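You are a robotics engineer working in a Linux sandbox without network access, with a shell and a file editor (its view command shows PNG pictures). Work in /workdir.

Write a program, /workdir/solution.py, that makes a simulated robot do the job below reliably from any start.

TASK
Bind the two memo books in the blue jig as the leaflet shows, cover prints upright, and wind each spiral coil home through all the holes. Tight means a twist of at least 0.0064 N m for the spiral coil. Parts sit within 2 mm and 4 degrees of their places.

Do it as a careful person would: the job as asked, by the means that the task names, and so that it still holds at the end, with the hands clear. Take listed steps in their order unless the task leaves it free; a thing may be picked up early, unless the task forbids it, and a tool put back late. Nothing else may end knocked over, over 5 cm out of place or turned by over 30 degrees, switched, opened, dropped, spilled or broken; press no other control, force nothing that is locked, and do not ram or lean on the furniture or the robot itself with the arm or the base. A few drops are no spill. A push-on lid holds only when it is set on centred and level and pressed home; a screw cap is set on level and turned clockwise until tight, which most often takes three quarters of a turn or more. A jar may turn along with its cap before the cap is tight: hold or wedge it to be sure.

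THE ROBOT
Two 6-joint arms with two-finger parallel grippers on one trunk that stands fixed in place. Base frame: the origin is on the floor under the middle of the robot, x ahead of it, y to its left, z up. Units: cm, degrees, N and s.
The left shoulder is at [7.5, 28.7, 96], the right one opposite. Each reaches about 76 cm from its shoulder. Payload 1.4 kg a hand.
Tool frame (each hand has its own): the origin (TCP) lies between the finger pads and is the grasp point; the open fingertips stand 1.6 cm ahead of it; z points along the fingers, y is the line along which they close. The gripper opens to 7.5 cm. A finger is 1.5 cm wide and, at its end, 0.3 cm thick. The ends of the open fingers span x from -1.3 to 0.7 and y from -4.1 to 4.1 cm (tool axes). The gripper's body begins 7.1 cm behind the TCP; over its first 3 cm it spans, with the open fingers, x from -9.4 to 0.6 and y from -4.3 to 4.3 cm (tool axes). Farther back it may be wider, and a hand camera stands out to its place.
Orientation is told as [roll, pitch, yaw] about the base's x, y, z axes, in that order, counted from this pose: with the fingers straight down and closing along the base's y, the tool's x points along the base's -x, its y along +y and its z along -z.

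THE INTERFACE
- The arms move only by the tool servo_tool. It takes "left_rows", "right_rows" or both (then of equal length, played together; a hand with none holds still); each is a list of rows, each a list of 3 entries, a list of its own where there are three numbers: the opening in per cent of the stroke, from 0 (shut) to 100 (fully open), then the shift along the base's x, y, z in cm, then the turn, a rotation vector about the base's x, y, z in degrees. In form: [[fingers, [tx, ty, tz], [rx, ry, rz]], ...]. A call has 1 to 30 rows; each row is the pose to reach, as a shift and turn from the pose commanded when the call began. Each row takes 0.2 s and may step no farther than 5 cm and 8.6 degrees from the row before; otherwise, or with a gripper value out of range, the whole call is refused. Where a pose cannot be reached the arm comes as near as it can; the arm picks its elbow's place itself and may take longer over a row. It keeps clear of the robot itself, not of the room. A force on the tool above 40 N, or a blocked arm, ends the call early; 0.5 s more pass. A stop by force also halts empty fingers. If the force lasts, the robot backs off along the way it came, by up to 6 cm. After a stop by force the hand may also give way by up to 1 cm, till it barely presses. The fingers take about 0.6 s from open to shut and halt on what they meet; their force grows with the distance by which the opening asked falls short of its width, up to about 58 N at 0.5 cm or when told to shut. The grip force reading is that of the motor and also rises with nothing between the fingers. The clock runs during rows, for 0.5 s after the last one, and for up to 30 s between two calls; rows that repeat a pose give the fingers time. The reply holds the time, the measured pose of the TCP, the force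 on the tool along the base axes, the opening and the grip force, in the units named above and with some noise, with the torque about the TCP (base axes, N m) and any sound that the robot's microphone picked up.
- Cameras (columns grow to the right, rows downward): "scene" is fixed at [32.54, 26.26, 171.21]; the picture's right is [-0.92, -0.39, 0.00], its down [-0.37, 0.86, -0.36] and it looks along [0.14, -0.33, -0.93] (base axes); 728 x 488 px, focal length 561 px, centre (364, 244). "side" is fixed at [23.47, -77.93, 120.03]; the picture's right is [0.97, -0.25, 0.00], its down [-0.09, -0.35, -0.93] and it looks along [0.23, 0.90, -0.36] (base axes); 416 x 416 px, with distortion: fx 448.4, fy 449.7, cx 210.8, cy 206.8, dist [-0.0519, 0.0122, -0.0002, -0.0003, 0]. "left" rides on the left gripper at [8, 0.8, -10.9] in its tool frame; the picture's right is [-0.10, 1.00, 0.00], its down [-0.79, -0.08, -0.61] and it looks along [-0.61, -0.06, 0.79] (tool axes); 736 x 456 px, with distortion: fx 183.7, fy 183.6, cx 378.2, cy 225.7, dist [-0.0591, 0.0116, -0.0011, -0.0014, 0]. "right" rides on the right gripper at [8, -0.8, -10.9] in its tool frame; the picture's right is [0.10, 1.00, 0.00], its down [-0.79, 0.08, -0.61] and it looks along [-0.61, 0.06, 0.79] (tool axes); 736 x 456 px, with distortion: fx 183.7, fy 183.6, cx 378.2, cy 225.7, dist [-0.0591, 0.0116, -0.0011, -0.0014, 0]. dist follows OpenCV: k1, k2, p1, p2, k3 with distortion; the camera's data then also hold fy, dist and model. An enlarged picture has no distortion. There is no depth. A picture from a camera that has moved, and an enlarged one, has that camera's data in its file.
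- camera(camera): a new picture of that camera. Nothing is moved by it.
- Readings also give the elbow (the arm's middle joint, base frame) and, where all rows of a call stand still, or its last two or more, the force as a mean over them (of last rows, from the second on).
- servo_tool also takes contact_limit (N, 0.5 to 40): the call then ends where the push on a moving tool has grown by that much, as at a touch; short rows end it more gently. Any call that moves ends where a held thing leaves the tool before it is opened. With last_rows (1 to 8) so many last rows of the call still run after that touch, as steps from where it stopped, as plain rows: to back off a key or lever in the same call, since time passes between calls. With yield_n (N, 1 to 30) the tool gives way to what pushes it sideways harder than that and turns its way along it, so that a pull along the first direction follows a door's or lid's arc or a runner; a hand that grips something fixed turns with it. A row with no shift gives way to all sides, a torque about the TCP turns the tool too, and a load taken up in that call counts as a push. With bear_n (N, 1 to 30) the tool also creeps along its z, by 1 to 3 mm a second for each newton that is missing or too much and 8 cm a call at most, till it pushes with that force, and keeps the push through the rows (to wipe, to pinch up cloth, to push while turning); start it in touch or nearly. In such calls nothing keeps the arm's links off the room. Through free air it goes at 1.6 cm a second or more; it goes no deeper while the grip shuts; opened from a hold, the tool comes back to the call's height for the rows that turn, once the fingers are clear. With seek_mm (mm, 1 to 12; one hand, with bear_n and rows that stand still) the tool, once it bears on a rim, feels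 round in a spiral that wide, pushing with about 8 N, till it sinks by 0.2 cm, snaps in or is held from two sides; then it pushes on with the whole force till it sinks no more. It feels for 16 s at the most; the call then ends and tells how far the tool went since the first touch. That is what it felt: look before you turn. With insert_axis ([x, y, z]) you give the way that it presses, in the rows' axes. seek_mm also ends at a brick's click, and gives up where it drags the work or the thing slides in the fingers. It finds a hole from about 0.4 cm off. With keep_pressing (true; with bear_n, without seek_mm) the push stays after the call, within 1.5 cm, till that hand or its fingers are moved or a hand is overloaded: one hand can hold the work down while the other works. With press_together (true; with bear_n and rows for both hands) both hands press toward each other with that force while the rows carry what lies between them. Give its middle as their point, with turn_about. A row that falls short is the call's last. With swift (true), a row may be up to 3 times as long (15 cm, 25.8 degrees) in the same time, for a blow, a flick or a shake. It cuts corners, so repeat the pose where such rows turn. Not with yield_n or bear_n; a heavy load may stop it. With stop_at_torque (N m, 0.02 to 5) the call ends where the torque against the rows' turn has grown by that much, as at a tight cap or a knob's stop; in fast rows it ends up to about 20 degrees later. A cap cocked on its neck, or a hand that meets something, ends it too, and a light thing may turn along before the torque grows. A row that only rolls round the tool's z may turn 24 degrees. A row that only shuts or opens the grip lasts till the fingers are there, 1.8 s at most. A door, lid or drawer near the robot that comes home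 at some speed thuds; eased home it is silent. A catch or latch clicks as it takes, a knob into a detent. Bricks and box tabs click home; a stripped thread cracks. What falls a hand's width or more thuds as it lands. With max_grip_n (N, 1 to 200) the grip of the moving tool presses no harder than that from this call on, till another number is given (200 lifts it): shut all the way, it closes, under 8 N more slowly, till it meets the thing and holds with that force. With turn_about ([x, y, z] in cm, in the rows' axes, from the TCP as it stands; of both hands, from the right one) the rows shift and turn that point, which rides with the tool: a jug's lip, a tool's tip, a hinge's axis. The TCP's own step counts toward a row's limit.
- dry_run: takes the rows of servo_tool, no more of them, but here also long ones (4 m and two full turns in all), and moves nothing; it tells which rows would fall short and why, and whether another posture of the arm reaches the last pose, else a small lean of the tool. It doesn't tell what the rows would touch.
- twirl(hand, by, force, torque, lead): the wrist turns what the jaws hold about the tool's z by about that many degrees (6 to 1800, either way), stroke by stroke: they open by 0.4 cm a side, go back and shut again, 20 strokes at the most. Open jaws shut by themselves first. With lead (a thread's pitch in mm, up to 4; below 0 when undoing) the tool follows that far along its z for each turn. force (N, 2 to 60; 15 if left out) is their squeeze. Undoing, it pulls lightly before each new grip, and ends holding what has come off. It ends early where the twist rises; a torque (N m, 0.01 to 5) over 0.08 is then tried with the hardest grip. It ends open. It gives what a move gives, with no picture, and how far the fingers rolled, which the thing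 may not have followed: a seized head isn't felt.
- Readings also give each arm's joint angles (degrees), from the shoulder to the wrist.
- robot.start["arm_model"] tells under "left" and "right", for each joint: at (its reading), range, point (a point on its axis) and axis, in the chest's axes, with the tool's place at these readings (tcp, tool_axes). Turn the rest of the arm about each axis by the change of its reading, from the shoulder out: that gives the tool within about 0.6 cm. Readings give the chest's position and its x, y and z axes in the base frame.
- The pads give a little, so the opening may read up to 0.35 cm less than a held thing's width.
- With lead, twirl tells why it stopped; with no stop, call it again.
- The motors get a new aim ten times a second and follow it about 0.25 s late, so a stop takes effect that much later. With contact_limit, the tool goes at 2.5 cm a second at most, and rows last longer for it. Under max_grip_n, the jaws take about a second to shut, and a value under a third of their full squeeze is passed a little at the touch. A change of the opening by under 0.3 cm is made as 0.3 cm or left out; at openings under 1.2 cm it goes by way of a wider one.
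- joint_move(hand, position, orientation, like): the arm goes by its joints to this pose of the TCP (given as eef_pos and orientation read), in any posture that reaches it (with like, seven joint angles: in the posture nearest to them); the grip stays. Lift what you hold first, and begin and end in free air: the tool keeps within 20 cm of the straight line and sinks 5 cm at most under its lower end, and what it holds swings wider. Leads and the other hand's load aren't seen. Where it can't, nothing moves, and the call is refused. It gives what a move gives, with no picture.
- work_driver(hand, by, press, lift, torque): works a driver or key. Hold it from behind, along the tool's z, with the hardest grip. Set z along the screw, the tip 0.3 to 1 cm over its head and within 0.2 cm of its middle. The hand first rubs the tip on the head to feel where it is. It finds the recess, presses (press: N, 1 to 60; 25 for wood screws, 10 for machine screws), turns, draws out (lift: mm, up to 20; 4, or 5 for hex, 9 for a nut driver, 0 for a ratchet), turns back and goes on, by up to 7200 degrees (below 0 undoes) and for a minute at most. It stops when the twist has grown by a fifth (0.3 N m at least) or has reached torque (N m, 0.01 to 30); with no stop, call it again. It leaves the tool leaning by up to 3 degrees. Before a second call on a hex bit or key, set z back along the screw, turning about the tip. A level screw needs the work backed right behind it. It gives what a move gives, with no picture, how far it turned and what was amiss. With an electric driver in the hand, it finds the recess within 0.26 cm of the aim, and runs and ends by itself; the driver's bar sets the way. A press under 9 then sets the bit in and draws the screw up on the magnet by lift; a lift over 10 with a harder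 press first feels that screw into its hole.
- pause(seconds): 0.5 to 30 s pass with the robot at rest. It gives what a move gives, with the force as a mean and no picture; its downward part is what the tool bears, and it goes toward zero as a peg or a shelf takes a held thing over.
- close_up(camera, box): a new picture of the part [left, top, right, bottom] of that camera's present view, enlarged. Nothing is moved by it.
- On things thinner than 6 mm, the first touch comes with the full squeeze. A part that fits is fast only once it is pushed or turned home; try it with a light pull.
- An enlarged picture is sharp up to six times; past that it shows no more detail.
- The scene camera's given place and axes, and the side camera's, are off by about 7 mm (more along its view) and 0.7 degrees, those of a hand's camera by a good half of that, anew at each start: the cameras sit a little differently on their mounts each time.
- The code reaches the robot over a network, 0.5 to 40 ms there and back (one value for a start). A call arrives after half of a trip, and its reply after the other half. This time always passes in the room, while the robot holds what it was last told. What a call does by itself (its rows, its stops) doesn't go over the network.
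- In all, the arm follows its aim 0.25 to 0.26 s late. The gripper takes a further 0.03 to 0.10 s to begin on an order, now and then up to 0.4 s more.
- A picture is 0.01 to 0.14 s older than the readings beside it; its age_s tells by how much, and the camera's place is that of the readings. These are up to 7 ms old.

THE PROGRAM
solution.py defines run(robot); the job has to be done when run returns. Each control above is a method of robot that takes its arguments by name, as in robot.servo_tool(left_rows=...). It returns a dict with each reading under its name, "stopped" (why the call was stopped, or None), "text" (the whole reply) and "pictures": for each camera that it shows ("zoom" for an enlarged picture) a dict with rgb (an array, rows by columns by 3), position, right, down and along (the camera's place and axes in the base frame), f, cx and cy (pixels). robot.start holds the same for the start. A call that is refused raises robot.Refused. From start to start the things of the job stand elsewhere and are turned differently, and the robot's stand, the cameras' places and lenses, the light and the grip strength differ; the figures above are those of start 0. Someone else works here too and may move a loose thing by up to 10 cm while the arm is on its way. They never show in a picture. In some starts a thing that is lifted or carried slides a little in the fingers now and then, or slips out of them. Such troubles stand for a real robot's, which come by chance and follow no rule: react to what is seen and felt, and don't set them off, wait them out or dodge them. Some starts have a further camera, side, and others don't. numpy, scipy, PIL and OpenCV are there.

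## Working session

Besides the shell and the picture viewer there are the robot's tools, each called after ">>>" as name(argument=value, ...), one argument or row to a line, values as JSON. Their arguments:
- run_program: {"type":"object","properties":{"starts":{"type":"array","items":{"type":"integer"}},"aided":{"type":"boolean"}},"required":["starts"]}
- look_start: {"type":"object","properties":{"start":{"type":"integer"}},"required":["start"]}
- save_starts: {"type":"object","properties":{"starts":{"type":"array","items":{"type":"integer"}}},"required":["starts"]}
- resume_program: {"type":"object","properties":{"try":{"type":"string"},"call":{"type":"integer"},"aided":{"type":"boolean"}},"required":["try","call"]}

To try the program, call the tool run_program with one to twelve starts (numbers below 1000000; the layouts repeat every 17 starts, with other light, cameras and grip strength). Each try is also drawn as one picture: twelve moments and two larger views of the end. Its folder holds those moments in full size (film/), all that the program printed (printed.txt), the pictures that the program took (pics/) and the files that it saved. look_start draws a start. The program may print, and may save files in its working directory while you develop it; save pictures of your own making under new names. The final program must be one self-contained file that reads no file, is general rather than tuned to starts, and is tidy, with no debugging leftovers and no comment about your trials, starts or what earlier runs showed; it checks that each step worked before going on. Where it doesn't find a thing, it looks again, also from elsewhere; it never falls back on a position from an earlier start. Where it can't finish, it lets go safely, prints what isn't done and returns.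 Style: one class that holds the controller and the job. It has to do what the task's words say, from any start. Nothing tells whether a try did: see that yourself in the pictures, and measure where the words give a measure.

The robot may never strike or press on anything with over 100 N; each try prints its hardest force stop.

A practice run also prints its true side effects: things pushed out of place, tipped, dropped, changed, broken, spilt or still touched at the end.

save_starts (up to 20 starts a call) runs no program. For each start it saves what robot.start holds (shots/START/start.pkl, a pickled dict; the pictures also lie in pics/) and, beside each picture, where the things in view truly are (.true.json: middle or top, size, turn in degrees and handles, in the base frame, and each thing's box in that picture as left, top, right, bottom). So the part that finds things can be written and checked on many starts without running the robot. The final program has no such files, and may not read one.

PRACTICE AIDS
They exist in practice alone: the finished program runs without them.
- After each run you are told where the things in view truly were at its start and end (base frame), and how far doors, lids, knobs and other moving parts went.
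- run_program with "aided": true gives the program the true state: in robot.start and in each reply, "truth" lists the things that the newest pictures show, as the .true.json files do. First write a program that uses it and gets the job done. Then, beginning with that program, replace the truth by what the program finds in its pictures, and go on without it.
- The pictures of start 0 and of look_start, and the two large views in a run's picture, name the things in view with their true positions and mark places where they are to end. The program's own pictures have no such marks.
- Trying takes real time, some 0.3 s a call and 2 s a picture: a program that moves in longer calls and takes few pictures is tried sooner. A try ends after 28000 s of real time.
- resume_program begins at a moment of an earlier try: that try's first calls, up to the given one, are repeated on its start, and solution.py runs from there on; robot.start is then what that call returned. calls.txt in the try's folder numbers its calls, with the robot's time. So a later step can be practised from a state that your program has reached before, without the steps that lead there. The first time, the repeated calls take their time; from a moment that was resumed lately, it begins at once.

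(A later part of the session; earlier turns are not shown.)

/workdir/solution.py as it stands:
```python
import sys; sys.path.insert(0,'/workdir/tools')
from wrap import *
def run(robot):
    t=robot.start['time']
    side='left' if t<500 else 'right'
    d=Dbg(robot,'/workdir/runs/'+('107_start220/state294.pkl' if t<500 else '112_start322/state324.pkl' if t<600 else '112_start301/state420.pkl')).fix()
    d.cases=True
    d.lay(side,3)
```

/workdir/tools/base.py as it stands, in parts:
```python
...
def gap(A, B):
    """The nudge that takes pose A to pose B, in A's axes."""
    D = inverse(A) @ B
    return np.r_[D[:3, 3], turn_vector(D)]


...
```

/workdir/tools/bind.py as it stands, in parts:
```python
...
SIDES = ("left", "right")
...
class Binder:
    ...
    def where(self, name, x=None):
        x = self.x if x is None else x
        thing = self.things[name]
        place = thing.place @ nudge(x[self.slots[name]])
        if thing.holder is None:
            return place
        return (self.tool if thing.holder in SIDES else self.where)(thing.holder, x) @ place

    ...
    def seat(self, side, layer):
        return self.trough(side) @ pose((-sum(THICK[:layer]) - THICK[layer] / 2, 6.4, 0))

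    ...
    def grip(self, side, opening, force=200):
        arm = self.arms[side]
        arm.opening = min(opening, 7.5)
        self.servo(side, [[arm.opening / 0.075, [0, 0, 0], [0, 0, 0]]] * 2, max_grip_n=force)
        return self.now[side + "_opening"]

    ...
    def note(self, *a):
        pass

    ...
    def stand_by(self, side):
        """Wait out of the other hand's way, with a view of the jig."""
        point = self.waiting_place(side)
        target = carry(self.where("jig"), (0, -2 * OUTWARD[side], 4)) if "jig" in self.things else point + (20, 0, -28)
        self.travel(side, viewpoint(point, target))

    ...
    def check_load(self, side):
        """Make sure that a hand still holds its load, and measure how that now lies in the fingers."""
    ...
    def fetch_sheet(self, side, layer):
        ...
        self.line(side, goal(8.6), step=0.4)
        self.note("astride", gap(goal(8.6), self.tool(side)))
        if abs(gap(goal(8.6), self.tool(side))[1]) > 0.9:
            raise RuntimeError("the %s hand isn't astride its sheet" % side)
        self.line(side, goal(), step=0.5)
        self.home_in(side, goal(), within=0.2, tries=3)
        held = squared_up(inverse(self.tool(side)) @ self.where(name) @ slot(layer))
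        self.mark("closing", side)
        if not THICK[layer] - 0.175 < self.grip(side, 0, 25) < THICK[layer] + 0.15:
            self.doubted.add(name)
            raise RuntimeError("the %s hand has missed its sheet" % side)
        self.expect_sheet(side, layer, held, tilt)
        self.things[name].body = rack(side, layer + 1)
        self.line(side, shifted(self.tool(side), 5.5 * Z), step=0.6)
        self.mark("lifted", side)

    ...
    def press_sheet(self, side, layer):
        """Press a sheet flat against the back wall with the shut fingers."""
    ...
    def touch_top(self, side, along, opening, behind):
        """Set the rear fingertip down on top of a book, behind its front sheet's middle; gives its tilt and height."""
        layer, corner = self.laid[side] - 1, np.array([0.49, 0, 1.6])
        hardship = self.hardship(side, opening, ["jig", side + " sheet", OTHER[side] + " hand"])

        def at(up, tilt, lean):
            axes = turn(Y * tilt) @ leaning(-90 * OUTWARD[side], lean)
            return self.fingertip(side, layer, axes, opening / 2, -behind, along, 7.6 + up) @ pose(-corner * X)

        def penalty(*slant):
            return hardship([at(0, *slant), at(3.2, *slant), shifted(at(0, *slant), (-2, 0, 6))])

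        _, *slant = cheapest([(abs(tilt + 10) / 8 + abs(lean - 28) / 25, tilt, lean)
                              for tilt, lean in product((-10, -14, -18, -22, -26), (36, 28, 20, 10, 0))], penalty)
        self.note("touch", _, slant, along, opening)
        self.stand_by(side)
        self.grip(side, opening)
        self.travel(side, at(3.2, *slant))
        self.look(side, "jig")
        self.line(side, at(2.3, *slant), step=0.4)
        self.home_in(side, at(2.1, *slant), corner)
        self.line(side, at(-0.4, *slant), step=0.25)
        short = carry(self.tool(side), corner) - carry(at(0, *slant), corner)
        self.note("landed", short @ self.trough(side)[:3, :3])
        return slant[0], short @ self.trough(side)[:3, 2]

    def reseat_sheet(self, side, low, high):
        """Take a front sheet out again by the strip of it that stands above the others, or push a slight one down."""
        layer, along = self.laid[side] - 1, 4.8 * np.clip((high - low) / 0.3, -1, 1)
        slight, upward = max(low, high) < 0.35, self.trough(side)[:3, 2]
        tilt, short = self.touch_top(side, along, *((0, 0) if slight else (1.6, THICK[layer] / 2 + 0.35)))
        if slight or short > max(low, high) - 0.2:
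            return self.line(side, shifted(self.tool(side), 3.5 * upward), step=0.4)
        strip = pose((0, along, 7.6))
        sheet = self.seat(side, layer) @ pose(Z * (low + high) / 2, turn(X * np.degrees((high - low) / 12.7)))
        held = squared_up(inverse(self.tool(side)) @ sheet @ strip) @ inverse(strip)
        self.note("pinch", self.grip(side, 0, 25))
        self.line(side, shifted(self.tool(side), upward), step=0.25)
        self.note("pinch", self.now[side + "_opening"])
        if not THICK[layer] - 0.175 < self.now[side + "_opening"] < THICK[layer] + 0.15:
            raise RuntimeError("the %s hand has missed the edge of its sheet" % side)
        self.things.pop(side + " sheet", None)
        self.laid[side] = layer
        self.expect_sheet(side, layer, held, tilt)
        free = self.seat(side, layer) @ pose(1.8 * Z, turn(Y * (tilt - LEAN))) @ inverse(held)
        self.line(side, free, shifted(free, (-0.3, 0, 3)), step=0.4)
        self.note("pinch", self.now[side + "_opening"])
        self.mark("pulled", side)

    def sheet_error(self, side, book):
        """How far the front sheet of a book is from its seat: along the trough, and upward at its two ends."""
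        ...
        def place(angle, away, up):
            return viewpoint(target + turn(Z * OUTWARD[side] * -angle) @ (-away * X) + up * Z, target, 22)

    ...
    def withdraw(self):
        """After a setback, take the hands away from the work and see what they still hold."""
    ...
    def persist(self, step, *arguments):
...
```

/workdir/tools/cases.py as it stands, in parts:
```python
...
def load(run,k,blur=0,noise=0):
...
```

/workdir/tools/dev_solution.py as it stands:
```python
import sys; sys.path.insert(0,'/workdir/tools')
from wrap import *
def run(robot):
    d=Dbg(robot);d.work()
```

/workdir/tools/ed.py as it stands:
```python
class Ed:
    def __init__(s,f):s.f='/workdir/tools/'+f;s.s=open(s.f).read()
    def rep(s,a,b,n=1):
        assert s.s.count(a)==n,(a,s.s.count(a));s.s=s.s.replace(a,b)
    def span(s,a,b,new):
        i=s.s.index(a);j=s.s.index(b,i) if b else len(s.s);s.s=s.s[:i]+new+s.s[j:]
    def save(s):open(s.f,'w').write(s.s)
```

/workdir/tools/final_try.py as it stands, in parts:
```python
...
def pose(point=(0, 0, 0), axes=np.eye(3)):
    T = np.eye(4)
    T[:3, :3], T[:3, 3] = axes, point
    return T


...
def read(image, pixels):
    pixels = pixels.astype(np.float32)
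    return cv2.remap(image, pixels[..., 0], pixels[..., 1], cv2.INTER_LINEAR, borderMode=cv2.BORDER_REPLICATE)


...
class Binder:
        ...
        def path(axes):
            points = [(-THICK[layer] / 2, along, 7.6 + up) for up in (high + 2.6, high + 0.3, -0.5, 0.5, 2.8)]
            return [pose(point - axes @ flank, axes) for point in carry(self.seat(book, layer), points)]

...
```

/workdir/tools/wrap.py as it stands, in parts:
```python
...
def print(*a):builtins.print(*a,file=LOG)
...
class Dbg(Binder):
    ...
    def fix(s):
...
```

```bash
cd /workdir; cat tools/fake.py; cat tools/wrap.py; cat tools/summ.py
```

```text
import sys,pickle,json,glob,time
sys.path.insert(0,'/workdir/tools')
import bind
from bind import *
np.set_printoptions(precision=2,suppress=True,linewidth=220)
JIGS=[(62,-.5),(52,4.5),(47,9.5),(52,9.5),(62,9.5),(52,-.5),(57,4.5),(47,9.5),(57,9.5),(57,4.5),(52,9.5),(52,4.5),(47,-.5),(52,14.5),(52,4.5),(62,-.5),(52,9.5)]
def layout(s):
    T={}
    for f in sorted(glob.glob(f'/workdir/shots/{s}/pics/*.true.json')):
        for t in json.load(open(f))['things']:T[(t['name'],tuple(t['centre']))]=t
    r=sorted([t for t in T.values() if t['name']=='sheet rack'],key=lambda t:-t['centre'][1]);b=[t for t in T.values() if t['name']=='peg board'][0]
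    f=lambda t:(*t['centre'][:2],t['yaw']+90)
    return {'jig':(*JIGS[s],0),'left rack':f(r[0]),'right rack':f(r[1]),'peg board':f(b)}
def random_layout(k):
    r=np.random.default_rng(k);J=np.array(JIGS[r.integers(17)]);J=np.array([J[0],JIGS[r.integers(17)][1]])
    while 1:
        L={'jig':(*J,0),'left rack':(J[0]-r.uniform(4,19),J[1]+r.uniform(15,28),r.uniform(-37,37)),'right rack':(J[0]-r.uniform(4,19),J[1]-r.uniform(15,28),r.uniform(-37,37)),'peg board':(J[0]-r.uniform(8,21),J[1]+r.uniform(-8,9),r.uniform(-37,37))}
        half={'jig':(4,16),'left rack':(6.9,6.4),'right rack':(6.9,6.4),'peg board':(2.5,7)}
        R={n:((v[0],v[1]),(2*half[n][0]+1.,2*half[n][1]+1.),v[2]) for n,v in L.items()};N=list(R)
        if not any(cv2.rotatedRectangleIntersection(R[a],R[b])[0] for i,a in enumerate(N) for b in N[:i]):return L
class Robot:
    class Refused(Exception):pass
    def __init__(s,k):s.start=pickle.load(open(f'/workdir/shots/{k%17}/start.pkl','rb'))
class Fake(Binder):
    verbose=False
    def __init__(s,k,L=None):
        s.q={};s.L=L or (layout(k%17) if k<1000 else random_layout(k));s.log=[];s.phase='';s.worst={};s.caught=False
        super().__init__(Robot(k))
        r=np.random.default_rng(k)
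        for side in SIDES:
            if k>=17:s.x[s.slots[side].start:][:6]=r.normal(0,1,6)*[1.5,.7,.8,3,1.3,2.2]+[0,-1,.5,0,0,0]
    def motors(s,side):
        if side not in s.q:s.q[side]=super().motors(side)
        return s.q[side]
    def joints(s,side):return s.motors(side)
    def flag(s,what,v):
        import inspect
        where='/'.join(f.function for f in inspect.stack()[2:7] if f.function not in('persist','work','line','<module>','main','drive'))
        key=(s.phase.split(' of the ')[-1] if s.phase.startswith('lay') else s.phase,where,what);s.worst[key]=max(s.worst.get(key,0),v)
    def drive(s,side,path,slack=False,**o):
        P=[s.tool(side,q=q) for q in path];pts=s.outline(side,slip=0)
        skip=[side+' rack','jig','left sheet','right sheet','left coil','right coil','coil'] if s.inline else []
        if s.inline and s.phase.startswith('bind'):skip=skip[1:]+['coils','peg board']
        r=s.room_left(pts,P,s.obstacles(side,skip))
        r=min(r,s.arm_room(side,path,s.obstacles(side)))
        if r<.7 and s.inline:s.flag('tight by',.7-r)
        step=np.abs(np.diff([s.q[side]]+list(path),axis=0)).max()
        if step>12:s.flag('jump',step)
        s.q[side]=np.array(path[-1])
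        if s.q[side][2]<35:s.flag('elbow under 35 by',35-s.q[side][2])
    inline=False
    def line(s,side,*g,**o):
        s.inline=True;super().line(side,*g,**o);s.inline=False
        m=np.linalg.norm(gap(s.tool(side),g[-1])*[1,1,1,.26,.26,.26])
        if m>.15:s.flag('miss',m)
    def grip(s,side,opening,force=200):
        s.arms[side].opening=opening
        if opening==0 and force==20:opening=1.72
        elif opening==0 and force==3:opening=1.72
        elif opening==0:opening=THICK[min(3,s.laid[side])]-.05
        s.now[side+'_opening']=opening;return opening
    def picture(s,side,*a,**k):return Record(side=side)
    def weigh(s,*a,**k):return True
    def check_load(s,side):
        t=s.things[side+' load']
        if not t.body.wire:
            g=gap(s.seat(side,s.laid[side]),s.where(side+' load'))
            if g[2]<2 and g[1]<0:t.place=t.place@pose(-Y*g[1])
    def sight_coil(s,side,w):return s.things[side+' load'].body.foot
    def sheet_error(s,side,book):
        name,layer=book+' sheet',s.laid[book]-1
        s.expect(name,solid(sheet_parts(book,layer),1,True),inverse(s.where('jig'))@s.seat(book,layer),[0]*6,'jig');return 0,0,1e-3
    def discover(s,view,name,parts,xs,ys,yaws):
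        x,y,a=s.L[name]
        if not(xs[0]<x<xs[1] and ys[0]<y<ys[1]):s.flag('outside search '+name,1)
        s.expect(name,parts,pose((x,y,74),turn(Z*a)),[0]*6);return True
    def find_ends(s,view,name,low,high):
        if name.endswith('load'):return s.things[name].body.foot
        s.dn=getattr(s,'dn',0)+1;return high-1-(7.1 if s.dn%3!=1 else 6)
    def probe(s,*a):pass
    probe2=probe
    def mark(s,what,side):
        if what=='step':s.phase=side
    def note(s,*a):
        t=' '.join(str(np.round(v,2) if isinstance(v,(float,np.floating)) else v) for v in a)
        if s.verbose and (a[0]!='travel' or a[3]<a[5]):print('   ',t)
        if a[0]=='TROUBLE':s.log.append(s.phase+': '+t)
        if a[0]=='plan coil' or a[0]=='plan' and a[3]>3 or a[0] in('plan coil','plan press','plan wind','watch','touch') and a[1]>2.5:s.log.append(t)
        if a[0]=='travel' and a[3]<.1:s.flag('travel tight',.1-a[3])
bind.reach_of_colour=lambda *a:4
def main(k):
    f=Fake(k);f.verbose=len(sys.argv)==2 and '-' not in sys.argv[1];t=time.process_time()
    import io,contextlib
    o=io.StringIO()
    with contextlib.redirect_stdout(sys.stdout if f.verbose else o):f.work()
    out=f"{k} {[tuple(np.round(v).astype(int).tolist()) for v in f.L.values()]} {o.getvalue()[:70].strip()} {time.process_time()-t:.0f}s"
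    for l in dict.fromkeys(f.log):out+='\n     '+l[:150]
    for k,v in f.worst.items():out+=f"\n     {k[0][-28:]} {k[1]} {k[2]} {v:.2f}"
    return out
if __name__=='__main__':
    ks=[k for a in sys.argv[1:] for k in(range(int(a.split('-')[0]),int(a.split('-')[1])+1) if '-' in a else [int(a)])]
    from multiprocessing import Pool
    if len(ks)==1:print(main(ks[0]))
    else:
        with Pool(2) as p:
            for o in p.imap(main,ks):print(o,flush=True)
import pickle, time, os
import bind
from bind import *
np.set_printoptions(precision=2,suppress=True,linewidth=220)
LOG=open('log.txt','w',buffering=1)
import builtins
def print(*a):builtins.print(*a,file=LOG)
KEEP=('arms','things','slots','x','cov','taken','laid','pegged','n','k')
class Dbg(Binder):
    stale=False;n=0;k=0;cases=False;truthful=False;skew=0;J=None
    def __init__(s,robot,state=None):
        if state is None:super().__init__(robot)
        else:
            s.robot=robot;s.__dict__.update(pickle.load(open(state,'rb')));s.now.update(robot.start)
    def call(s,name,**a):
        s.n+=1;r=super().call(name,**a)
        if r.get('stopped') or any(w in r['text'] for w in('sound','hear','thud','click','crack','microph')):print('   call',s.n,name,'STOP',r.get('stopped'),r['text'][-200:])
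        for l in r['text'].split('\n'):
            if 'reach' in l or 'left the' in l or 'slip' in l:print('   call',s.n,name,'SHORT',l)
        return r
    def note(s,*a):
        if a[0]=='TROUBLE':builtins.print('call',s.n,*a)
        print('  ',*[np.round(v,2) if isinstance(v,(float,np.floating)) else v for v in a])
    def note_fit(s,view,body,T0,T,hiding,v,G,share,surprise,good):
        s.k+=1;im=((view.rgb/255.)**.75*255).astype('u1')
        if s.cases:pickle.dump(({**view.__dict__,'log':None,'soft':None,'rgb':cv2.imencode('.png',view.rgb)[1]},body,T0,T,hiding,s.search,next((n for n,t in s.things.items() if t.body is body),'other')),open(f'case{s.k:03d}.pkl','wb'))
        for TT,col in((T0,(255,255,0)),(T,(255,0,0) if good else (255,0,255))):
            for u,w in edge_points(view,body,TT,hiding,600 if TT is T else 150)[1]:cv2.circle(im,(int(round(u)),int(round(w))),1,col,-1)
        cv2.putText(im,str(s.k),(5,25),0,.9,(255,255,255),2)
        cv2.imwrite(f'fit{s.k:03d}.jpg',im[...,::-1])
        name=next((n for n,t in s.things.items() if t.body is body),'other')
        print(f'   fit{s.k} {view.side[0]} {name}',v,'sd',np.sqrt(np.diag(np.linalg.inv(G+np.eye(6)*.05))),f'share {share:.2f} surprise {surprise:.0f}','' if good else 'BAD')
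    def save(s):
        pickle.dump({k:v for k,v in s.__dict__.items() if k not in('robot','note_fit') and not callable(v)}|{'now':{k:v for k,v in s.now.items() if k!='pictures'}}|{'arms':{n:Record(**{**vars(a),'lens':Record(**{k:v for k,v in vars(a.lens).items() if k not in('rgb','soft','log')})}) for n,a in s.arms.items()}},open(f'state{s.n}.pkl','wb'))
    def mark(s,what,side):
        print(f'== {what} {side} call {s.n} t={s.now["time"]}');s.save()
        if what=='try' and 'truth' in s.now:print('      true',s.sheets(side))
    def sheets(s,side):
        J=np.r_[np.round((s.where('jig')[:2,3]-(2,-.5))/5)*5+(2,-.5),74];T=pose(J)@station(1 if side=='left' else 0)
        b=carry(inverse(s.trough(side))@s.where(side+' load'),(0,0,3.8))-[0,6.4,3.8]
        for t in s.now.get('truth',[]):
            c=carry(inverse(T),t['centre'])-[0,6.4,3.8]
            if t['name']==('back board','squared block','ruled block','front cover')[s.laid[side]] and abs(c[0])<5 and abs(c[1])<4:return c,'belief',b
    def peek(s,what,side,name='jig'):
        v=s.picture(OTHER[side],carry(s.trough(side),box((-2,1),(-1,15),(0,12))),1)
        cv2.imwrite(f'peek{s.n:03d}_{what}.jpg',v.rgb[...,::-1])
        J=s.where('jig')[:3,3]
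        for t in s.now.get('truth',[]):
            if np.abs(np.array(t['centre'][:2])-s.trough(side)[:2,3]-[0,7]).max()<8:print('      truth',t['name'],t['centre'],t.get('yaw'),t.get('tilt'))
    def snap(s,side,name,points,border=1.):
        v=s.picture(side,points,border);cv2.imwrite(name+'.png',v.rgb[...,::-1])
        pickle.dump((v,s.camera(side),s.tool(side),{n:s.where(n) for n in s.things},s.now.get('truth')),open(name+'.pkl','wb'));return v
    def truth(s,word='coil'):
        for t in s.now.get('truth',[]):
            if word in t['name']:print('      truth',{k:v for k,v in t.items() if k!='box'})
    def fix(s):
        for n,a in s.arms.items():
            a.stuck=getattr(a,'stuck',np.zeros(6))
            if not hasattr(a,'links'):a.read=None;a.links=s.motors(n)
        s.doubted=getattr(s,'doubted',set())
        for t in s.things.values():
            if not hasattr(t.body,'wire'):t.body.wire=0
            if not hasattr(t.body,'plain'):t.body.plain=len(t.body.planes)<2
        for n in SIDES:
            t=s.things.get(n+' load')
            if t and not t.body.wire:t.body=solid(sheet_parts(n,s.laid[n]),.09,True)
        return s
    def tr(s,tag,side='left',pic=False):
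        if pic:s.peek2(tag,side)
        y=s.trough(side)[1,3]+7;o=''
        for t in s.now.get('truth',[]):
            if abs(t['centre'][1]-y-(6 if 'coil' in t['name'] else 0))<4 and t['centre'][0]>s.trough(side)[0,3]-4 and t['name'] in('spiral coil','front cover','back board'):o+=f" {t['name'][:2]} {t['centre']} {t['yaw']} {t['tilt']}"
        print(tag,s.n,o,'| F',s.now[side+'_ft_force'],'w',s.now[side+'_opening'],s.now[side+'_gripper_force'])
    def peek2(s,tag,side):
        v=s.picture(OTHER[side],carry(s.trough(side),box((-2,1),(8,15),(0,17))),1)
        cv2.imwrite(f'peek{s.n:03d}_{tag}.jpg',v.rgb[...,::-1])
    def rel(s,side='left',J=None):
        if 'truth' not in s.now:return ''
        J=np.r_[np.round((s.where('jig')[:2,3]-(2,-.5))/5)*5+(2,-.5),74] if s.J is None else s.J
        """true coil bottom in the true trough frame (assuming it leans as the trough)"""
        T=pose(J)@station(1 if side=='left' else 0);o=''
        for t in s.now.get('truth',[]):
            c=carry(inverse(T),t['centre'])
            if t['name']=='spiral coil' and abs(c[1]-12.75)<4 and abs(c[0])<4:o+=f"coil {c-4.9*Z} yaw {t['yaw']} tilt {t['tilt']}"
        for t in s.now.get('truth',[]):
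            c=carry(inverse(T),t['centre'])
            if t['name'] in('back board','front cover') and abs(c[1]-6.4)<4 and abs(c[0])<4:o+=f" | {t['name'][0]} {c-[0,6.35,3.8]} {t['tilt']}"
        return o
    def tr(s,tag,side='left',hand='left',pic=True):
        if pic:s.peek2(tag,side,hand)
        b=gap(s.trough(side),s.where(hand+' load')) if hand+' load' in s.things else ''
        print(f'{tag:8s}',s.n,s.rel(side),'\n        belief',b,'F',s.now[hand+'_ft_force'],'w',s.now[hand+'_opening'])
    def peek2(s,tag,side,hand='left'):
        v=s.picture(OTHER[hand],carry(s.trough(side),box((-2,1),(10,15),(4,12))),1)
        cv2.imwrite(f'peek{s.n:03d}_{tag}.jpg',v.rgb[...,::-1])
    def at(s,up,az,x=-.62,y=12.8,side='left',hand='left'):
        C=inverse(s.tool(hand))@s.where(hand+' load');f=C[:3,:3].T@Z;az0=np.degrees(np.arctan2(f[1],f[0]))
        return s.trough(side)@pose((x,y,7.6+up),turn(Z*(az-az0)))@inverse(C)
    def tip(s,hand='left'):return (inverse(s.tool(hand))@s.where(hand+' load'))[:3,3]
    def true(s,name,side='left',hand='left',pic=True):
        if pic:s.picture(hand,carry(s.trough(side),box((-2,1),(0,15),(0,12))),1)
        T=pose(s.J)@station(1 if side=='left' else 0)
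        for t in s.now.get('truth',[]):
            c=carry(inverse(T),t['centre'])
            if t['name']==name and abs(c[0])<4 and abs(c[1]-(12.75 if 'coil' in name else 6.4))<4:
                return np.r_[c-([0,0,4.9] if 'coil' in name else [0,6.35,3.8]),t['yaw'],t['tilt']]
        return np.zeros(5)*np.nan
    offsets=[(0,0),(-.12,0),(0,.12),(.12,0),(0,-.12),(0,0),(-.12,.12),(.12,.12),(.12,-.12),(-.12,-.12),(-.24,0),(.24,0),(0,.24),(0,-.24)]
    def probe(s,side,book,aimed,tip):
        if s.truthful:s.call('camera',camera=OTHER[side])
        print('   rake',s.n,aimed,tip,s.rel(book))
    def probe2(s,side,book,down):
        if 'truth' in s.now and down==0:s.picture(side,carry(s.trough(book),box((-2,1),(10,15),(4,12))),1)
        print('   wind',s.n,'down %.2f'%down,s.rel(book))
    def note_ends(s,view,place,heights,others,evidence,best,score):
        s.k+=1;pickle.dump((view,place,heights,others,s.now.get('truth')),open(f'ends{s.k:03d}.pkl','wb'));im=((view.rgb/255.)**.75*255).astype('u1')
        for p,k,h in zip(project(view,carry(place,helix(heights))),evidence,heights):
            if k:cv2.circle(im,tuple(np.round(p).clip(-9,999).astype(int).tolist()),1,(0,255,0) if k>0 else (255,0,0) if k<-.2 else (0,0,255),-1)
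        cv2.imwrite(f'fit{s.k:03d}.jpg',im[...,::-1]);print(f'   ends{s.k}',best[[0,-1]],'score %.0f'%score)
import sys,glob,re
for f in sorted(glob.glob(f'/workdir/runs/{sys.argv[1]}_*/log.txt')):
    L=open(f).read().split('\n');o=[]
    rakes=[];edges=[];wind=[]
    for l in L:
        if 'plan coil' in l:rakes.append([]);edges.append([])
        if l.startswith('   rake'):
            if float(l.split()[2])<0 and (not rakes[-1] or last.find('rake')<0):rakes[-1].append(0)
            rakes[-1][-1]+=1
        if l.startswith('   edge'):edges[-1].append(round(float(l.split()[1])-7.6,2))
        if 'plan wind' in l:wind.append([])
        if l.startswith('   wind'):wind[-1].append(float(l.split()[3]))
        if l.strip():last=l
    fits=[l for l in L if l.startswith('   fit')]
    bad=[l.split()[0]+':'+l.split()[2] for l in fits if 'BAD' in l and not('jig' in l and float(re.search(r'share (\S+)',l)[1])<.31)]
    sur=[l.split()[0]+':'+re.search(r'surprise (\S+)',l)[1] for l in fits if float(re.search(r'surprise (\S+)',l)[1])>17]
    print(f.split('/')[-2],'downs',sum(l.startswith('   down') for l in L),'errors',sum(l.startswith('   error') for l in L),'second',sum('second fit' in l for l in L),'rakes',rakes,'edges',edges,'wind',[(len(w),w[-1]) for w in wind if w],'\n    bad',*bad,'| surprise',*sur,'| slid',[l.split()[1] for l in L if 'slid' in l])
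    for l in L:
        if any(w in l for w in('TROUBLE','STOP','SHORT','touch')):print('    ',l[:150])
```

```bash
cd /workdir/tools; cp bind.py bind_v15.py; python3 - <<'E'
from ed import Ed
e=Ed('bind.py')
e.rep('''        self.note("pinch", self.grip(side, 0, 25))
''','''        self.grip(side, 0, 25)
        self.note("pinch", self.now[side + "_opening"])
''')
e.save()
e=Ed('fake.py')
e.rep('''    def check_load(s,side):
        t=s.things[side+' load']
        if not t.body.wire:
            g=gap(s.seat(side,s.laid[side]),s.where(side+' load'))
            if g[2]<2 and g[1]<0:t.place=t.place@pose(-Y*g[1])
''','''    def check_load(s,side):pass
    def look(s,eye,*names,**o):
        for side in SIDES:
            if side+' load' in names and not s.things[side+' load'].body.wire:
                t=s.things[side+' load'];g=gap(s.seat(side,s.laid[side]),s.where(side+' load'))
                if g[2]<2 and g[1]<0:t.place=t.place@pose(-Y*g[1])
        return True
''')
e.rep('''[0]*6,'jig');return 0,0,1e-3''','''[0]*6,'jig')
        s.asked=getattr(s,'asked',{});n=s.asked[book,layer]=s.asked.get((book,layer),0)+1
        if PROUD and n<=2:return (0,*PROUD)
        return 0,0,1e-3''')
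e.rep('''class Robot:''','''import os
PROUD=eval(os.environ.get('PROUD','None'))
class Robot:''')
e.save()
E
export OMP_NUM_THREADS=1 OPENBLAS_NUM_THREADS=1; nproc; (PROUD="(0.7,0.1)" timeout 570 python3 fake.py 0-16 > /tmp/fa.txt 2>&1); cut -c1-170 /tmp/fa.txt | grep -v "plan coil" | head -120
```

```text
1
0 [(62, 0, 0), (48, 20, 16), (45, -25, -8), (47, -4, 13)] Setback: the left hand has missed the edge of its sheet.
Setback: the 28s
     laying the back board of the left book: TROUBLE the left hand has missed the edge of its sheet
     laying the back board of the right book: TROUBLE the right hand has missed the edge of its sheet
     laying the ruled block of the left book: TROUBLE the left hand has missed the edge of its sheet
     laying the ruled block of the right book: TROUBLE the right hand has missed the edge of its sheet
1 [(52, 4, 0), (38, 26, -6), (35, -17, -3), (35, 9, -23)] Setback: the left hand has missed the edge of its sheet.
Setback: the 24s
     laying the back board of the left book: TROUBLE the left hand has missed the edge of its sheet
     laying the back board of the right book: TROUBLE the right hand has missed the edge of its sheet
     laying the ruled block of the left book: TROUBLE the left hand has missed the edge of its sheet
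     laying the ruled block of the right book: TROUBLE the right hand has missed the edge of its sheet
2 [(47, 10, 0), (30, 33, 3), (30, -9, 19), (27, 13, 7)] Setback: the left hand has missed the edge of its sheet.
Setback: the 25s
     laying the back board of the left book: TROUBLE the left hand has missed the edge of its sheet
     laying the back board of the right book: TROUBLE the right hand has missed the edge of its sheet
     laying the ruled block of the left book: TROUBLE the left hand has missed the edge of its sheet
     laying the ruled block of the right book: TROUBLE the right hand has missed the edge of its sheet
3 [(52, 10, 0), (38, 25, -13), (41, -11, 27), (34, 7, -29)] Setback: the left hand has missed the edge of its sheet.
Setback: the 26s
     laying the back board of the left book: TROUBLE the left hand has missed the edge of its sheet
     laying the back board of the right book: TROUBLE the right hand has missed the edge of its sheet
     laying the ruled block of the left book: TROUBLE the left hand has missed the edge of its sheet
     laying the ruled block of the right book: TROUBLE the right hand has missed the edge of its sheet
4 [(62, 10, 0), (44, 32, 3), (51, -11, 10), (44, 7, -8)] Setback: the left hand has missed the edge of its sheet.
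Setback: the 38s
     laying the back board of the left book: TROUBLE the left hand has missed the edge of its sheet
     plan right 0 6.38 [1, 28, 1, 6.5] 5 -26
     laying the back board of the right book: TROUBLE the right hand has missed the edge of its sheet
     laying the ruled block of the left book: TROUBLE the left hand has missed the edge of its sheet
     laying the ruled block of the right book: TROUBLE the right hand has missed the edge of its sheet
     right book travel/fetch_sheet/lay elbow under 35 by 0.17
     right book fetch_sheet/lay elbow under 35 by 0.17
5 [(52, 0, 0), (34, 18, 13), (34, -17, 8), (41, 0, 6)] Setback: the left hand has missed the edge of its sheet.
Setback: the 21s
     laying the back board of the left book: TROUBLE the left hand has missed the edge of its sheet
     laying the back board of the right book: TROUBLE the right hand has missed the edge of its sheet
     laying the ruled block of the left book: TROUBLE the left hand has missed the edge of its sheet
     laying the ruled block of the right book: TROUBLE the right hand has missed the edge of its sheet
6 [(57, 4, 0), (52, 30, 27), (43, -16, -10), (44, 4, 34)] Setback: the left hand has missed the edge of its sheet.
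Setback: the 24s
     laying the back board of the left book: TROUBLE the left hand has missed the edge of its sheet
     laying the back board of the right book: TROUBLE the right hand has missed the edge of its sheet
     laying the ruled block of the left book: TROUBLE the left hand has missed the edge of its sheet
     laying the ruled block of the right book: TROUBLE the right hand has missed the edge of its sheet
7 [(47, 10, 0), (34, 33, -11), (32, -12, -36), (35, 12, -10)] Setback: the left hand has missed the edge of its sheet.
Setback: the 28s
     laying the back board of the left book: TROUBLE the left hand has missed the edge of its sheet
     laying the back board of the right book: TROUBLE the right hand has missed the edge of its sheet
     laying the ruled block of the left book: TROUBLE the left hand has missed the edge of its sheet
     laying the ruled block of the right book: TROUBLE the right hand has missed the edge of its sheet
8 [(57, 10, 0), (53, 36, 4), (43, -6, 1), (48, 12, 3)] Setback: the left hand has missed the edge of its sheet.
Setback: the 31s
     plan left 0 5.12 [1, 10, 1, 5] 7 -10
     laying the back board of the left book: TROUBLE the left hand has missed the edge of its sheet
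     laying the back board of the right book: TROUBLE the right hand has missed the edge of its sheet
     laying the ruled block of the left book: TROUBLE the left hand has missed the edge of its sheet
     laying the ruled block of the right book: TROUBLE the right hand has missed the edge of its sheet
     left book press_sheet/lay tight by 0.40
9 [(57, 4, 0), (38, 30, 2), (39, -19, 4), (42, 13, 9)] Setback: the left hand has missed the edge of its sheet.
Setback: the 25s
     laying the back board of the left book: TROUBLE the left hand has missed the edge of its sheet
     laying the back board of the right book: TROUBLE the right hand has missed the edge of its sheet
     laying the ruled block of the left book: TROUBLE the left hand has missed the edge of its sheet
     laying the ruled block of the right book: TROUBLE the right hand has missed the edge of its sheet
10 [(52, 10, 0), (37, 29, -16), (38, -6, 3), (40, 12, 28)] Setback: the left hand has missed the edge of its sheet.
Setback: the 23s
     laying the back board of the left book: TROUBLE the left hand has missed the edge of its sheet
     laying the back board of the right book: TROUBLE the right hand has missed the edge of its sheet
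     laying the ruled block of the left book: TROUBLE the left hand has missed the edge of its sheet
     laying the ruled block of the right book: TROUBLE the right hand has missed the edge of its sheet
11 [(52, 4, 0), (42, 28, 16), (39, -18, -9), (36, -1, -37)] Setback: the left hand has missed the edge of its sheet.
Setback: the 25s
     laying the back board of the left book: TROUBLE the left hand has missed the edge of its sheet
     laying the back board of the right book: TROUBLE the right hand has missed the edge of its sheet
     laying the ruled block of the left book: TROUBLE the left hand has missed the edge of its sheet
     laying the ruled block of the right book: TROUBLE the right hand has missed the edge of its sheet
12 [(47, 0, 0), (34, 27, -6), (34, -25, -10), (38, -8, 23)] Setback: the left hand has missed the edge of its sheet.
Setback: the 29s
     watch 3.09 [36, 12, 12]
     laying the back board of the left book: TROUBLE the left hand has missed the edge of its sheet
     laying the back board of the right book: TROUBLE the right hand has missed the edge of its sheet
     watch 3.39 [36, 12, 12]
     watch 3.42 [36, 12, 17]
     laying the ruled block of the left book: TROUBLE the left hand has missed the edge of its sheet
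     laying the ruled block of the right book: TROUBLE the right hand has missed the edge of its sheet
     watch 2.63 [36, 12, 17]
13 [(52, 14, 0), (43, 39, -14), (39, 0, 2), (38, 18, -15)] Setback: the left hand has missed the edge of its sheet.
Setback: the 27s
     laying the back board of the left book: TROUBLE the left hand has missed the edge of its sheet
     laying the back board of the right book: TROUBLE the right hand has missed the edge of its sheet
     laying the ruled block of the left book: TROUBLE the left hand has missed the edge of its sheet
     laying the ruled block of the right book: TROUBLE the right hand has missed the edge of its sheet
14 [(52, 4, 0), (40, 24, -11), (40, -12, -3), (43, 3, -9)] Setback: the left hand has missed the edge of its sheet.
Setback: the 22s
     laying the back board of the left book: TROUBLE the left hand has missed the edge of its sheet
     laying the back board of the right book: TROUBLE the right hand has missed the edge of its sheet
     laying the ruled block of the left book: TROUBLE the left hand has missed the edge of its sheet
     laying the ruled block of the right book: TROUBLE the right hand has missed the edge of its sheet
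15 [(62, 0, 0), (50, 22, 25), (44, -18, 9), (41, 5, -6)] Setback: the left hand has missed the edge of its sheet.
Setback: the 28s
     laying the back board of the left book: TROUBLE the left hand has missed the edge of its sheet
     laying the back board of the right book: TROUBLE the right hand has missed the edge of its sheet
     laying the ruled block of the left book: TROUBLE the left hand has missed the edge of its sheet
     laying the ruled block of the right book: TROUBLE the right hand has missed the edge of its sheet
     left book set_sheet/lay elbow under 35 by 1.63
16 [(52, 10, 0), (39, 33, 30), (35, -13, -22), (33, 16, 34)] Setback: the left hand has missed the edge of its sheet.
Setback: the 23s
     laying the back board of the left book: TROUBLE the left hand has missed the edge of its sheet
     laying the back board of the right book: TROUBLE the right hand has missed the edge of its sheet
     laying the ruled block of the left book: TROUBLE the left hand has missed the edge of its sheet
     laying the ruled block of the right book: TROUBLE the right hand has missed the edge of its sheet
```

```bash
cd /workdir/tools; python3 - <<'E'
from ed import Ed
e=Ed('fake.py')
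e.rep('''opening=THICK[min(3,s.laid[side])]-.05''','''opening=THICK[min(3,s.laid[side]-(sys._getframe(1).f_code.co_name=='reseat_sheet'))]-.05''')
e.save()
E
export OMP_NUM_THREADS=1 OPENBLAS_NUM_THREADS=1; (PROUD="(0.7,0.1)" timeout 575 python3 fake.py 0-16 > /tmp/fa.txt 2>&1); cut -c1-130 /tmp/fa.txt | grep -v "plan coil\|watch" | head -70
```

```text
0 [(62, 0, 0), (48, 20, 16), (45, -25, -8), (47, -4, 13)] Both books are bound. 27s
1 [(52, 4, 0), (38, 26, -6), (35, -17, -3), (35, 9, -23)] Both books are bound. 23s
2 [(47, 10, 0), (30, 33, 3), (30, -9, 19), (27, 13, 7)] Both books are bound. 26s
3 [(52, 10, 0), (38, 25, -13), (41, -11, 27), (34, 7, -29)] Both books are bound. 25s
4 [(62, 10, 0), (44, 32, 3), (51, -11, 10), (44, 7, -8)] Both books are bound. 38s
     plan right 0 6.38 [1, 28, 1, 6.5] 5 -26
     right book travel/fetch_sheet/lay elbow under 35 by 0.17
     right book fetch_sheet/lay elbow under 35 by 0.17
5 [(52, 0, 0), (34, 18, 13), (34, -17, 8), (41, 0, 6)] Both books are bound. 22s
6 [(57, 4, 0), (52, 30, 27), (43, -16, -10), (44, 4, 34)] Both books are bound. 24s
7 [(47, 10, 0), (34, 33, -11), (32, -12, -36), (35, 12, -10)] Both books are bound. 27s
8 [(57, 10, 0), (53, 36, 4), (43, -6, 1), (48, 12, 3)] Both books are bound. 32s
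     plan left 0 5.12 [1, 10, 1, 5] 7 -10
     left book press_sheet/lay tight by 0.40
9 [(57, 4, 0), (38, 30, 2), (39, -19, 4), (42, 13, 9)] Both books are bound. 27s
10 [(52, 10, 0), (37, 29, -16), (38, -6, 3), (40, 12, 28)] Both books are bound. 25s
11 [(52, 4, 0), (42, 28, 16), (39, -18, -9), (36, -1, -37)] Both books are bound. 27s
12 [(47, 0, 0), (34, 27, -6), (34, -25, -10), (38, -8, 23)] Both books are bound. 32s
13 [(52, 14, 0), (43, 39, -14), (39, 0, 2), (38, 18, -15)] Both books are bound. 27s
14 [(52, 4, 0), (40, 24, -11), (40, -12, -3), (43, 3, -9)] Both books are bound. 23s
15 [(62, 0, 0), (50, 22, 25), (44, -18, 9), (41, 5, -6)] Both books are bound. 29s
     left book set_sheet/lay elbow under 35 by 1.63
16 [(52, 10, 0), (39, 33, 30), (35, -13, -22), (33, 16, 34)] Both books are bound. 23s
```

```bash
cd /workdir/tools; export OMP_NUM_THREADS=1 OPENBLAS_NUM_THREADS=1; (PROUD="(0.1,0.7)" timeout 575 python3 fake.py 0-16 > /tmp/fb.txt 2>&1); cut -c1-130 /tmp/fb.txt | grep -v "plan coil\|watch\|Both books" | head -50; grep -c "Both books" /tmp/fb.txt
```

```text
     plan right 0 6.38 [1, 28, 1, 6.5] 5 -26
     touch 9.26 [-26, 36] 4.8 1.6
     touch 8.81 [-26, 36] 4.8 1.6
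     touch 7.91 [-26, 36] 4.8 1.6
     touch 7.03 [-26, 36] 4.8 1.6
     right book travel/fetch_sheet/lay elbow under 35 by 0.17
     right book fetch_sheet/lay elbow under 35 by 0.17
     right book travel/touch_top/reseat_sheet/lay elbow under 35 by 15.00
     right book touch_top/reseat_sheet/lay elbow under 35 by 15.00
     right book touch_top/reseat_sheet/lay miss 0.51
     right book home_in/touch_top/reseat_sheet/lay elbow under 35 by 15.00
     right book reseat_sheet/lay elbow under 35 by 15.00
     right book set_sheet/lay elbow under 35 by 15.00
     right book set_sheet/lay miss 0.30
     plan left 0 5.12 [1, 10, 1, 5] 7 -10
     left book press_sheet/lay tight by 0.40
     left book set_sheet/lay elbow under 35 by 1.63
17
```

```bash
cd /workdir/tools; export OMP_NUM_THREADS=1 OPENBLAS_NUM_THREADS=1; (PROUD="(0.3,0.3)" timeout 575 python3 fake.py 0-16 > /tmp/fc.txt 2>&1); cut -c1-130 /tmp/fc.txt | grep -v "plan coil\|watch\|Both books" | head -50; grep -c "Both books" /tmp/fc.txt; cp dev_solution.py ../solution.py
```

```text
     plan right 0 6.38 [1, 28, 1, 6.5] 5 -26
     touch 4.13 [-26, 36] 0.0 0
     touch 3.43 [-26, 36] 0.0 0
     touch 2.84 [-26, 36] 0.0 0
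     touch 2.57 [-26, 36] 0.0 0
     right book travel/fetch_sheet/lay elbow under 35 by 0.17
     right book fetch_sheet/lay elbow under 35 by 0.17
     right book travel/touch_top/reseat_sheet/lay elbow under 35 by 3.81
     right book reseat_sheet/lay elbow under 35 by 3.16
     plan left 0 5.12 [1, 10, 1, 5] 7 -10
     left book press_sheet/lay tight by 0.40
     left book set_sheet/lay elbow under 35 by 1.63
17
```

```bash
cd /workdir; python3 - <<'E'
import sys; sys.path.insert(0,'tools')
import os; os.chdir('tools')
from ed import Ed
e=Ed('bind.py')
e.rep('''for tilt, lean in product((-10, -14, -18, -22, -26), (36, 28, 20, 10, 0))], penalty)''','''for tilt, lean in product((-10, -14, -18, -22, -26), (45, 36, 28, 20, 10, 0))], penalty)''')
e.save()
E
grep "== step" runs/112_start306/log.txt; grep "== step" runs/112_start304/log.txt | head -12; echo $((306%17)) $((304%17))
```

```text
== step finding the jig and the parts call 0 t=0.0
== step laying the back board of the left book call 38 t=57.6
== step laying the back board of the right book call 72 t=112.5
== step laying the squared block of the left book call 108 t=170.7
== step laying the squared block of the right book call 149 t=236.0
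== step laying the ruled block of the left book call 184 t=292.7
== step laying the ruled block of the right book call 219 t=349.5
== step laying the cover of the left book call 254 t=407.3
== step laying the cover of the right book call 289 t=464.0
== step binding the left book call 323 t=519.2
== step binding the right book call 419 t=756.2
== step finding the jig and the parts call 0 t=0.0
== step laying the back board of the left book call 38 t=58.6
== step laying the back board of the right book call 71 t=115.5
== step laying the squared block of the left book call 106 t=173.8
== step laying the squared block of the right book call 144 t=235.3
== step laying the ruled block of the left book call 181 t=295.6
== step laying the ruled block of the right book call 215 t=355.0
== step laying the cover of the left book call 249 t=410.9
== step laying the cover of the right book call 284 t=468.2
== step binding the left book call 318 t=525.2
== step binding the right book call 422 t=772.4
0 15
```

```bash
cd /workdir; cat > solution.py <<'E'
import sys; sys.path.insert(0,'/workdir/tools')
from wrap import *
def run(robot):
    d=Dbg(robot,'/workdir/runs/112_start306/state254.pkl').fix()
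    for side in SIDES:
        d.reseat_sheet(side,.3,.3)
        d.press_sheet(side,2);d.stand_by(side)
        print('after slight',side,d.sheet_error(side,side))
    for side,(a,b) in zip(SIDES,((.7,.1),(.1,.7))):
        try:d.reseat_sheet(side,a,b)
        except RuntimeError as e:
            print('TROUBLE',e);d.withdraw()
        d.press_sheet(side,2);d.stand_by(side)
        print('after false pinch',side,d.sheet_error(side,side))
    for side in SIDES:d.persist(d.lay,side,3)
    for side in SIDES:
        d.reseat_sheet(side,.3,.3)
        d.press_sheet(side,3);d.stand_by(side)
        print('after slight',side,d.sheet_error(side,side))
E
```

```text
(no output)
```

>>> resume_program(
  try="112_start306",
  call=254,
)

```text
start 306: the program ran to its end; ended at 772 s after 191 calls; force stops 0; side effects: none; picture: runs/123_start306/film.png
truly, at the start (base frame, cm): back board middle [53.2, 21.4, 78.4], turned -74.0 degrees; squared block middle [49.7, 20.4, 78.4], turned -74.0 degrees; ruled block middle [46.3, 19.4, 78.4], turned -74.0 degrees; front cover middle [42.8, 18.4, 78.4], turned -74.0 degrees; back board middle [50.0, -25.7, 78.4], turned -98.0 degrees; squared block middle [46.4, -25.2, 78.4], turned -98.0 degrees; ruled block middle [42.9, -24.7, 78.4], turned -98.0 degrees; front cover middle [39.3, -24.2, 78.4], turned -98.0 degrees; spiral coil middle [45.9, 0.1, 80.1], turned -77.0 degrees; spiral coil middle [47.7, -7.6, 80.1], turned -77.0 degrees; sheet rack middle [44.6, -25.0, 75.3], turned -98.0 degrees; peg board middle [46.8, -3.8, 76.1], turned -77.0 degrees; sheet rack middle [48.0, 19.9, 75.3], turned -74.0 degrees
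truly, at the end (base frame, cm): back board middle [62.4, 7.0, 79.3], turned -90.0 degrees; squared block middle [62.1, 7.0, 79.4], turned -90.0 degrees; ruled block middle [61.7, 7.0, 79.5], turned -90.0 degrees; front cover middle [61.4, 7.0, 79.6], turned -90.0 degrees; back board middle [62.4, -8.3, 79.3], turned -90.0 degrees; squared block middle [62.1, -8.4, 79.4], turned -90.0 degrees; ruled block middle [61.7, -8.3, 79.5], turned -90.0 degrees; front cover middle [61.4, -8.4, 79.6], turned -90.0 degrees; spiral coil middle [45.9, 0.1, 80.1], turned -77.0 degrees; spiral coil middle [47.7, -7.6, 80.1], turned -77.0 degrees; sheet rack middle [47.9, 19.9, 75.3], turned -74.0 degrees; sheet rack middle [44.4, -24.9, 75.3], turned -98.0 degrees; peg board middle [46.8, -3.8, 76.1], turned -77.0 degrees; parts bin middle [22.0, 54.0, 109.3], turned 0.0 degrees; leaflet middle [80.5, 5.0, 87.3], turned -91.0 degrees
```

```bash
cd /workdir; grep -v "fit\|travel" runs/123_start306/log.txt | cut -c1-150
```

```text
   touch 1.98 [-22, 36] 0.0 0
   landed [ 0.35 -0.02  0.22]
   plan press 0.6 [14, 38, 0]
== pressed left call 271 t=436.4
after slight left (np.float64(-0.037037396527618505), np.float64(-0.06525368943316205), np.float64(-0.050304439064391936))
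   touch 1.96 [-22, 36] 0.0 0
   landed [ 0.24 -0.09  0.15]
   plan press 0.55 [14, 38, 0]
== pressed right call 288 t=469.2
after slight right (np.float64(0.12884944639936968), np.float64(-0.06654778269830701), np.float64(-0.05335601748450443))
   touch 2.32 [-22, 45] -4.8 1.6
   landed [ 0.05 -0.05 -0.44]
   pinch 1.22
   pinch 0.96
TROUBLE the left hand has missed the edge of its sheet
   plan press 0.47 [14, 38, 0]
== pressed left call 313 t=527.6
after false pinch left (np.float64(-0.03880090747508724), np.float64(-0.06656335965414407), np.float64(-0.05307793857022168))
   touch 2.27 [-22, 45] 4.8 1.6
   landed [ 0.1   0.04 -0.16]
   pinch 1.13
   pinch 0.99
TROUBLE the right hand has missed the edge of its sheet
   plan press 0.53 [14, 38, 0]
== pressed right call 335 t=581.9
after false pinch right (np.float64(0.14325483138136086), np.float64(-0.059152401974645795), np.float64(-0.05583748049104718))
   plan left 3 1.1 [1, 28, 1, 5] 0 -22
   astride [-0.19  0.23 -0.07 -0.5  -0.07  0.31]
== closing left call 346 t=601.3
== lifted left call 348 t=606.1
== over left call 356 t=613.6
   felt [  0.1   -0.04   0.63   0.34 -36.6    0.28]
   down [  0.11   0.04   0.62   0.34 -36.61   0.14] floor 0.65 along 0.05
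== try left call 363 t=622.2
== down left call 364 t=623.6
== laid left call 366 t=630.3
   plan press 0.41 [14, 38, 0]
== pressed left call 372 t=640.7
   error left 3 [ 0.05 -0.1  -0.07]
   plan right 3 0.9 [1, 36, 1, 5] 0 -18
   astride [ 0.09 -0.08 -0.05  0.35  0.08 -0.35]
== closing right call 383 t=661.3
== lifted right call 385 t=666.4
== over right call 393 t=674.7
   felt [  0.02  -0.05   0.67   0.6  -32.87   0.35]
   down [  0.03  -0.03   0.63   0.06 -32.95   0.28] floor 0.64 along 0.05
== try right call 398 t=681.1
== down right call 399 t=682.4
== laid right call 401 t=687.9
   plan press 0.41 [14, 38, 0]
== pressed right call 407 t=698.5
   error right 3 [-0.01 -0.07 -0.08]
   touch 1.9 [-22, 36] 0.0 0
   landed [ 0.36 -0.03  0.23]
   plan press 0.5 [14, 38, 0]
== pressed left call 427 t=734.8
after slight left (np.float64(0.052222048181153724), np.float64(-0.10935670183237252), np.float64(-0.07937302989075616))
   touch 1.88 [-22, 36] 0.0 0
   landed [0.15 0.12 0.13]
   plan press 0.52 [14, 38, 0]
== pressed right call 443 t=766.4
after slight right (np.float64(0.013902702714558401), np.float64(-0.08168549717578097), np.float64(-0.08793921884609082))
```

```bash
cd /workdir; for r in 113 114 115 116 117 118 119 120 121 122; do echo $r; grep -h "touch\|landed\|pinch\|TROUBLE\|error" runs/${r}_*/log.txt | cut -c1-110; done
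```

```text
113
114
error [0.15 0.12 0.59]
   touch 0.0 left 3 0.59
error [0.15 0.1  0.59]
   touch 0.0 left 3 0.59
error [0.15 0.06 0.56]
   touch 0.0 left 3 0.56
error [0.14 0.03 0.54]
   touch 0.0 left 3 0.54
error [ 0.1  -0.05  0.53]
115
start error [0.15 0.12 0.59]
hard press error [0.15 0.11 0.59]
hard press error [0.15 0.11 0.59]
116
start error [0.15 0.12 0.59]
   landed [-0.32 -0.33 -0.51  0.9  -0.62 -0.23]
   pinch 0.22
   pinch 0.04
   pinch 0.04
end error [-0.   -0.06 -0.08]
117
start error [-0.33  0.79  0.34]
   landed [-0.91 -1.   -1.39  1.88 -0.77 -0.85]
   pinch 0.0
   pinch 0.0
118
119
   landed [-0.87 -0.93 -1.42  1.8  -0.79 -0.72]
   pinch 0.0
   pinch 0.0
120
   error right 3 [-0.33  0.79  0.34]
   error right 3 [-0.38 -0.83 -1.23]
   touch 0.03 [-10, 28] -4.8 1.6
   landed [0.23 0.1  0.06]
   pinch 0.07
   pinch 0.03
   pinch 0.03
   error right 3 [-0.01 -0.06 -0.07]
121
   error left 3 [-0.01  0.84  0.43]
   error left 3 [0.01 0.85 0.3 ]
   touch 0.0 [-10, 28] -4.8 1.6
   landed [0.25 0.08 0.35]
   pinch 0.05
   pinch 0.02
   pinch 0.02
122
   error left 3 [-0.01  0.84  0.43]
   error left 3 [0.01 0.85 0.3 ]
   touch 0.0 [-10, 28] -4.8 1.6
   landed [0.22 0.23 0.04]
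   pinch 0.07
   pinch 0.05
   pinch 0.05
   error left 3 [ 0.08 -0.07 -0.03]
```

```bash
cd /workdir; tail -8 runs/121_start220/log.txt | cut -c1-160; python3 - <<'E'
import pickle,glob,sys,collections
sys.path.insert(0,'/workdir/tools')
C=collections.defaultdict(collections.Counter)
import re
for d in sorted(glob.glob('/workdir/runs/1[01]*_start*')):
    try:L=open(d+'/log.txt').read()
    except:continue
    for what,side,n in re.findall(r'== (pressed|lifted|over|down) (\w+) call (\d+)',L):
        try:s=pickle.load(open(f'{d}/state{n}.pkl','rb'))
        except Exception as e:continue
        k=what if what=='pressed' else (what,0.2 if s['laid'][side] in(0,3) else .4)
        C[k][s['now'][side+'_opening']]+=1
for k,c in C.items():print(k,sorted(c.items()))
E
```

```text
   fit138 l jig [-0.05 -0.06  0.42 -0.06 -0.3  -0.22] sd [0.02 0.13 0.09 0.53 0.37 0.1 ] share 0.51 surprise 2 
   landed [0.25 0.08 0.35]
   pinch 0.05
   pinch 0.02
   pinch 0.02
== pulled left call 316 t=519.5
   travel left room 1.5 need -0.07  q [ 19.24  30.73  82.44  50.21  66.18 -71.88]
   fit139 l jig [ 0.05  0.01 -0.    0.06 -0.08  0.12] sd [0.14 0.73 0.89 1.63 2.24 0.43] share 0.57 surprise 0 
('lifted', 0.2) [(0.06, 12), (0.07, 32), (0.08, 10), (0.09, 5), (0.1, 1)]
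('over', 0.2) [(0.04, 1), (0.06, 12), (0.07, 34), (0.08, 10), (0.09, 5), (0.1, 1)]
('down', 0.2) [(0.04, 1), (0.06, 12), (0.07, 32), (0.08, 10), (0.09, 5), (0.1, 1)]
pressed [(0.0, 163), (0.03, 1)]
('lifted', 0.4) [(0.32, 4), (0.33, 8), (0.34, 16), (0.35, 32)]
('over', 0.4) [(0.32, 5), (0.33, 8), (0.34, 16), (0.35, 35)]
('down', 0.4) [(0.32, 5), (0.33, 8), (0.34, 16), (0.35, 31)]
```

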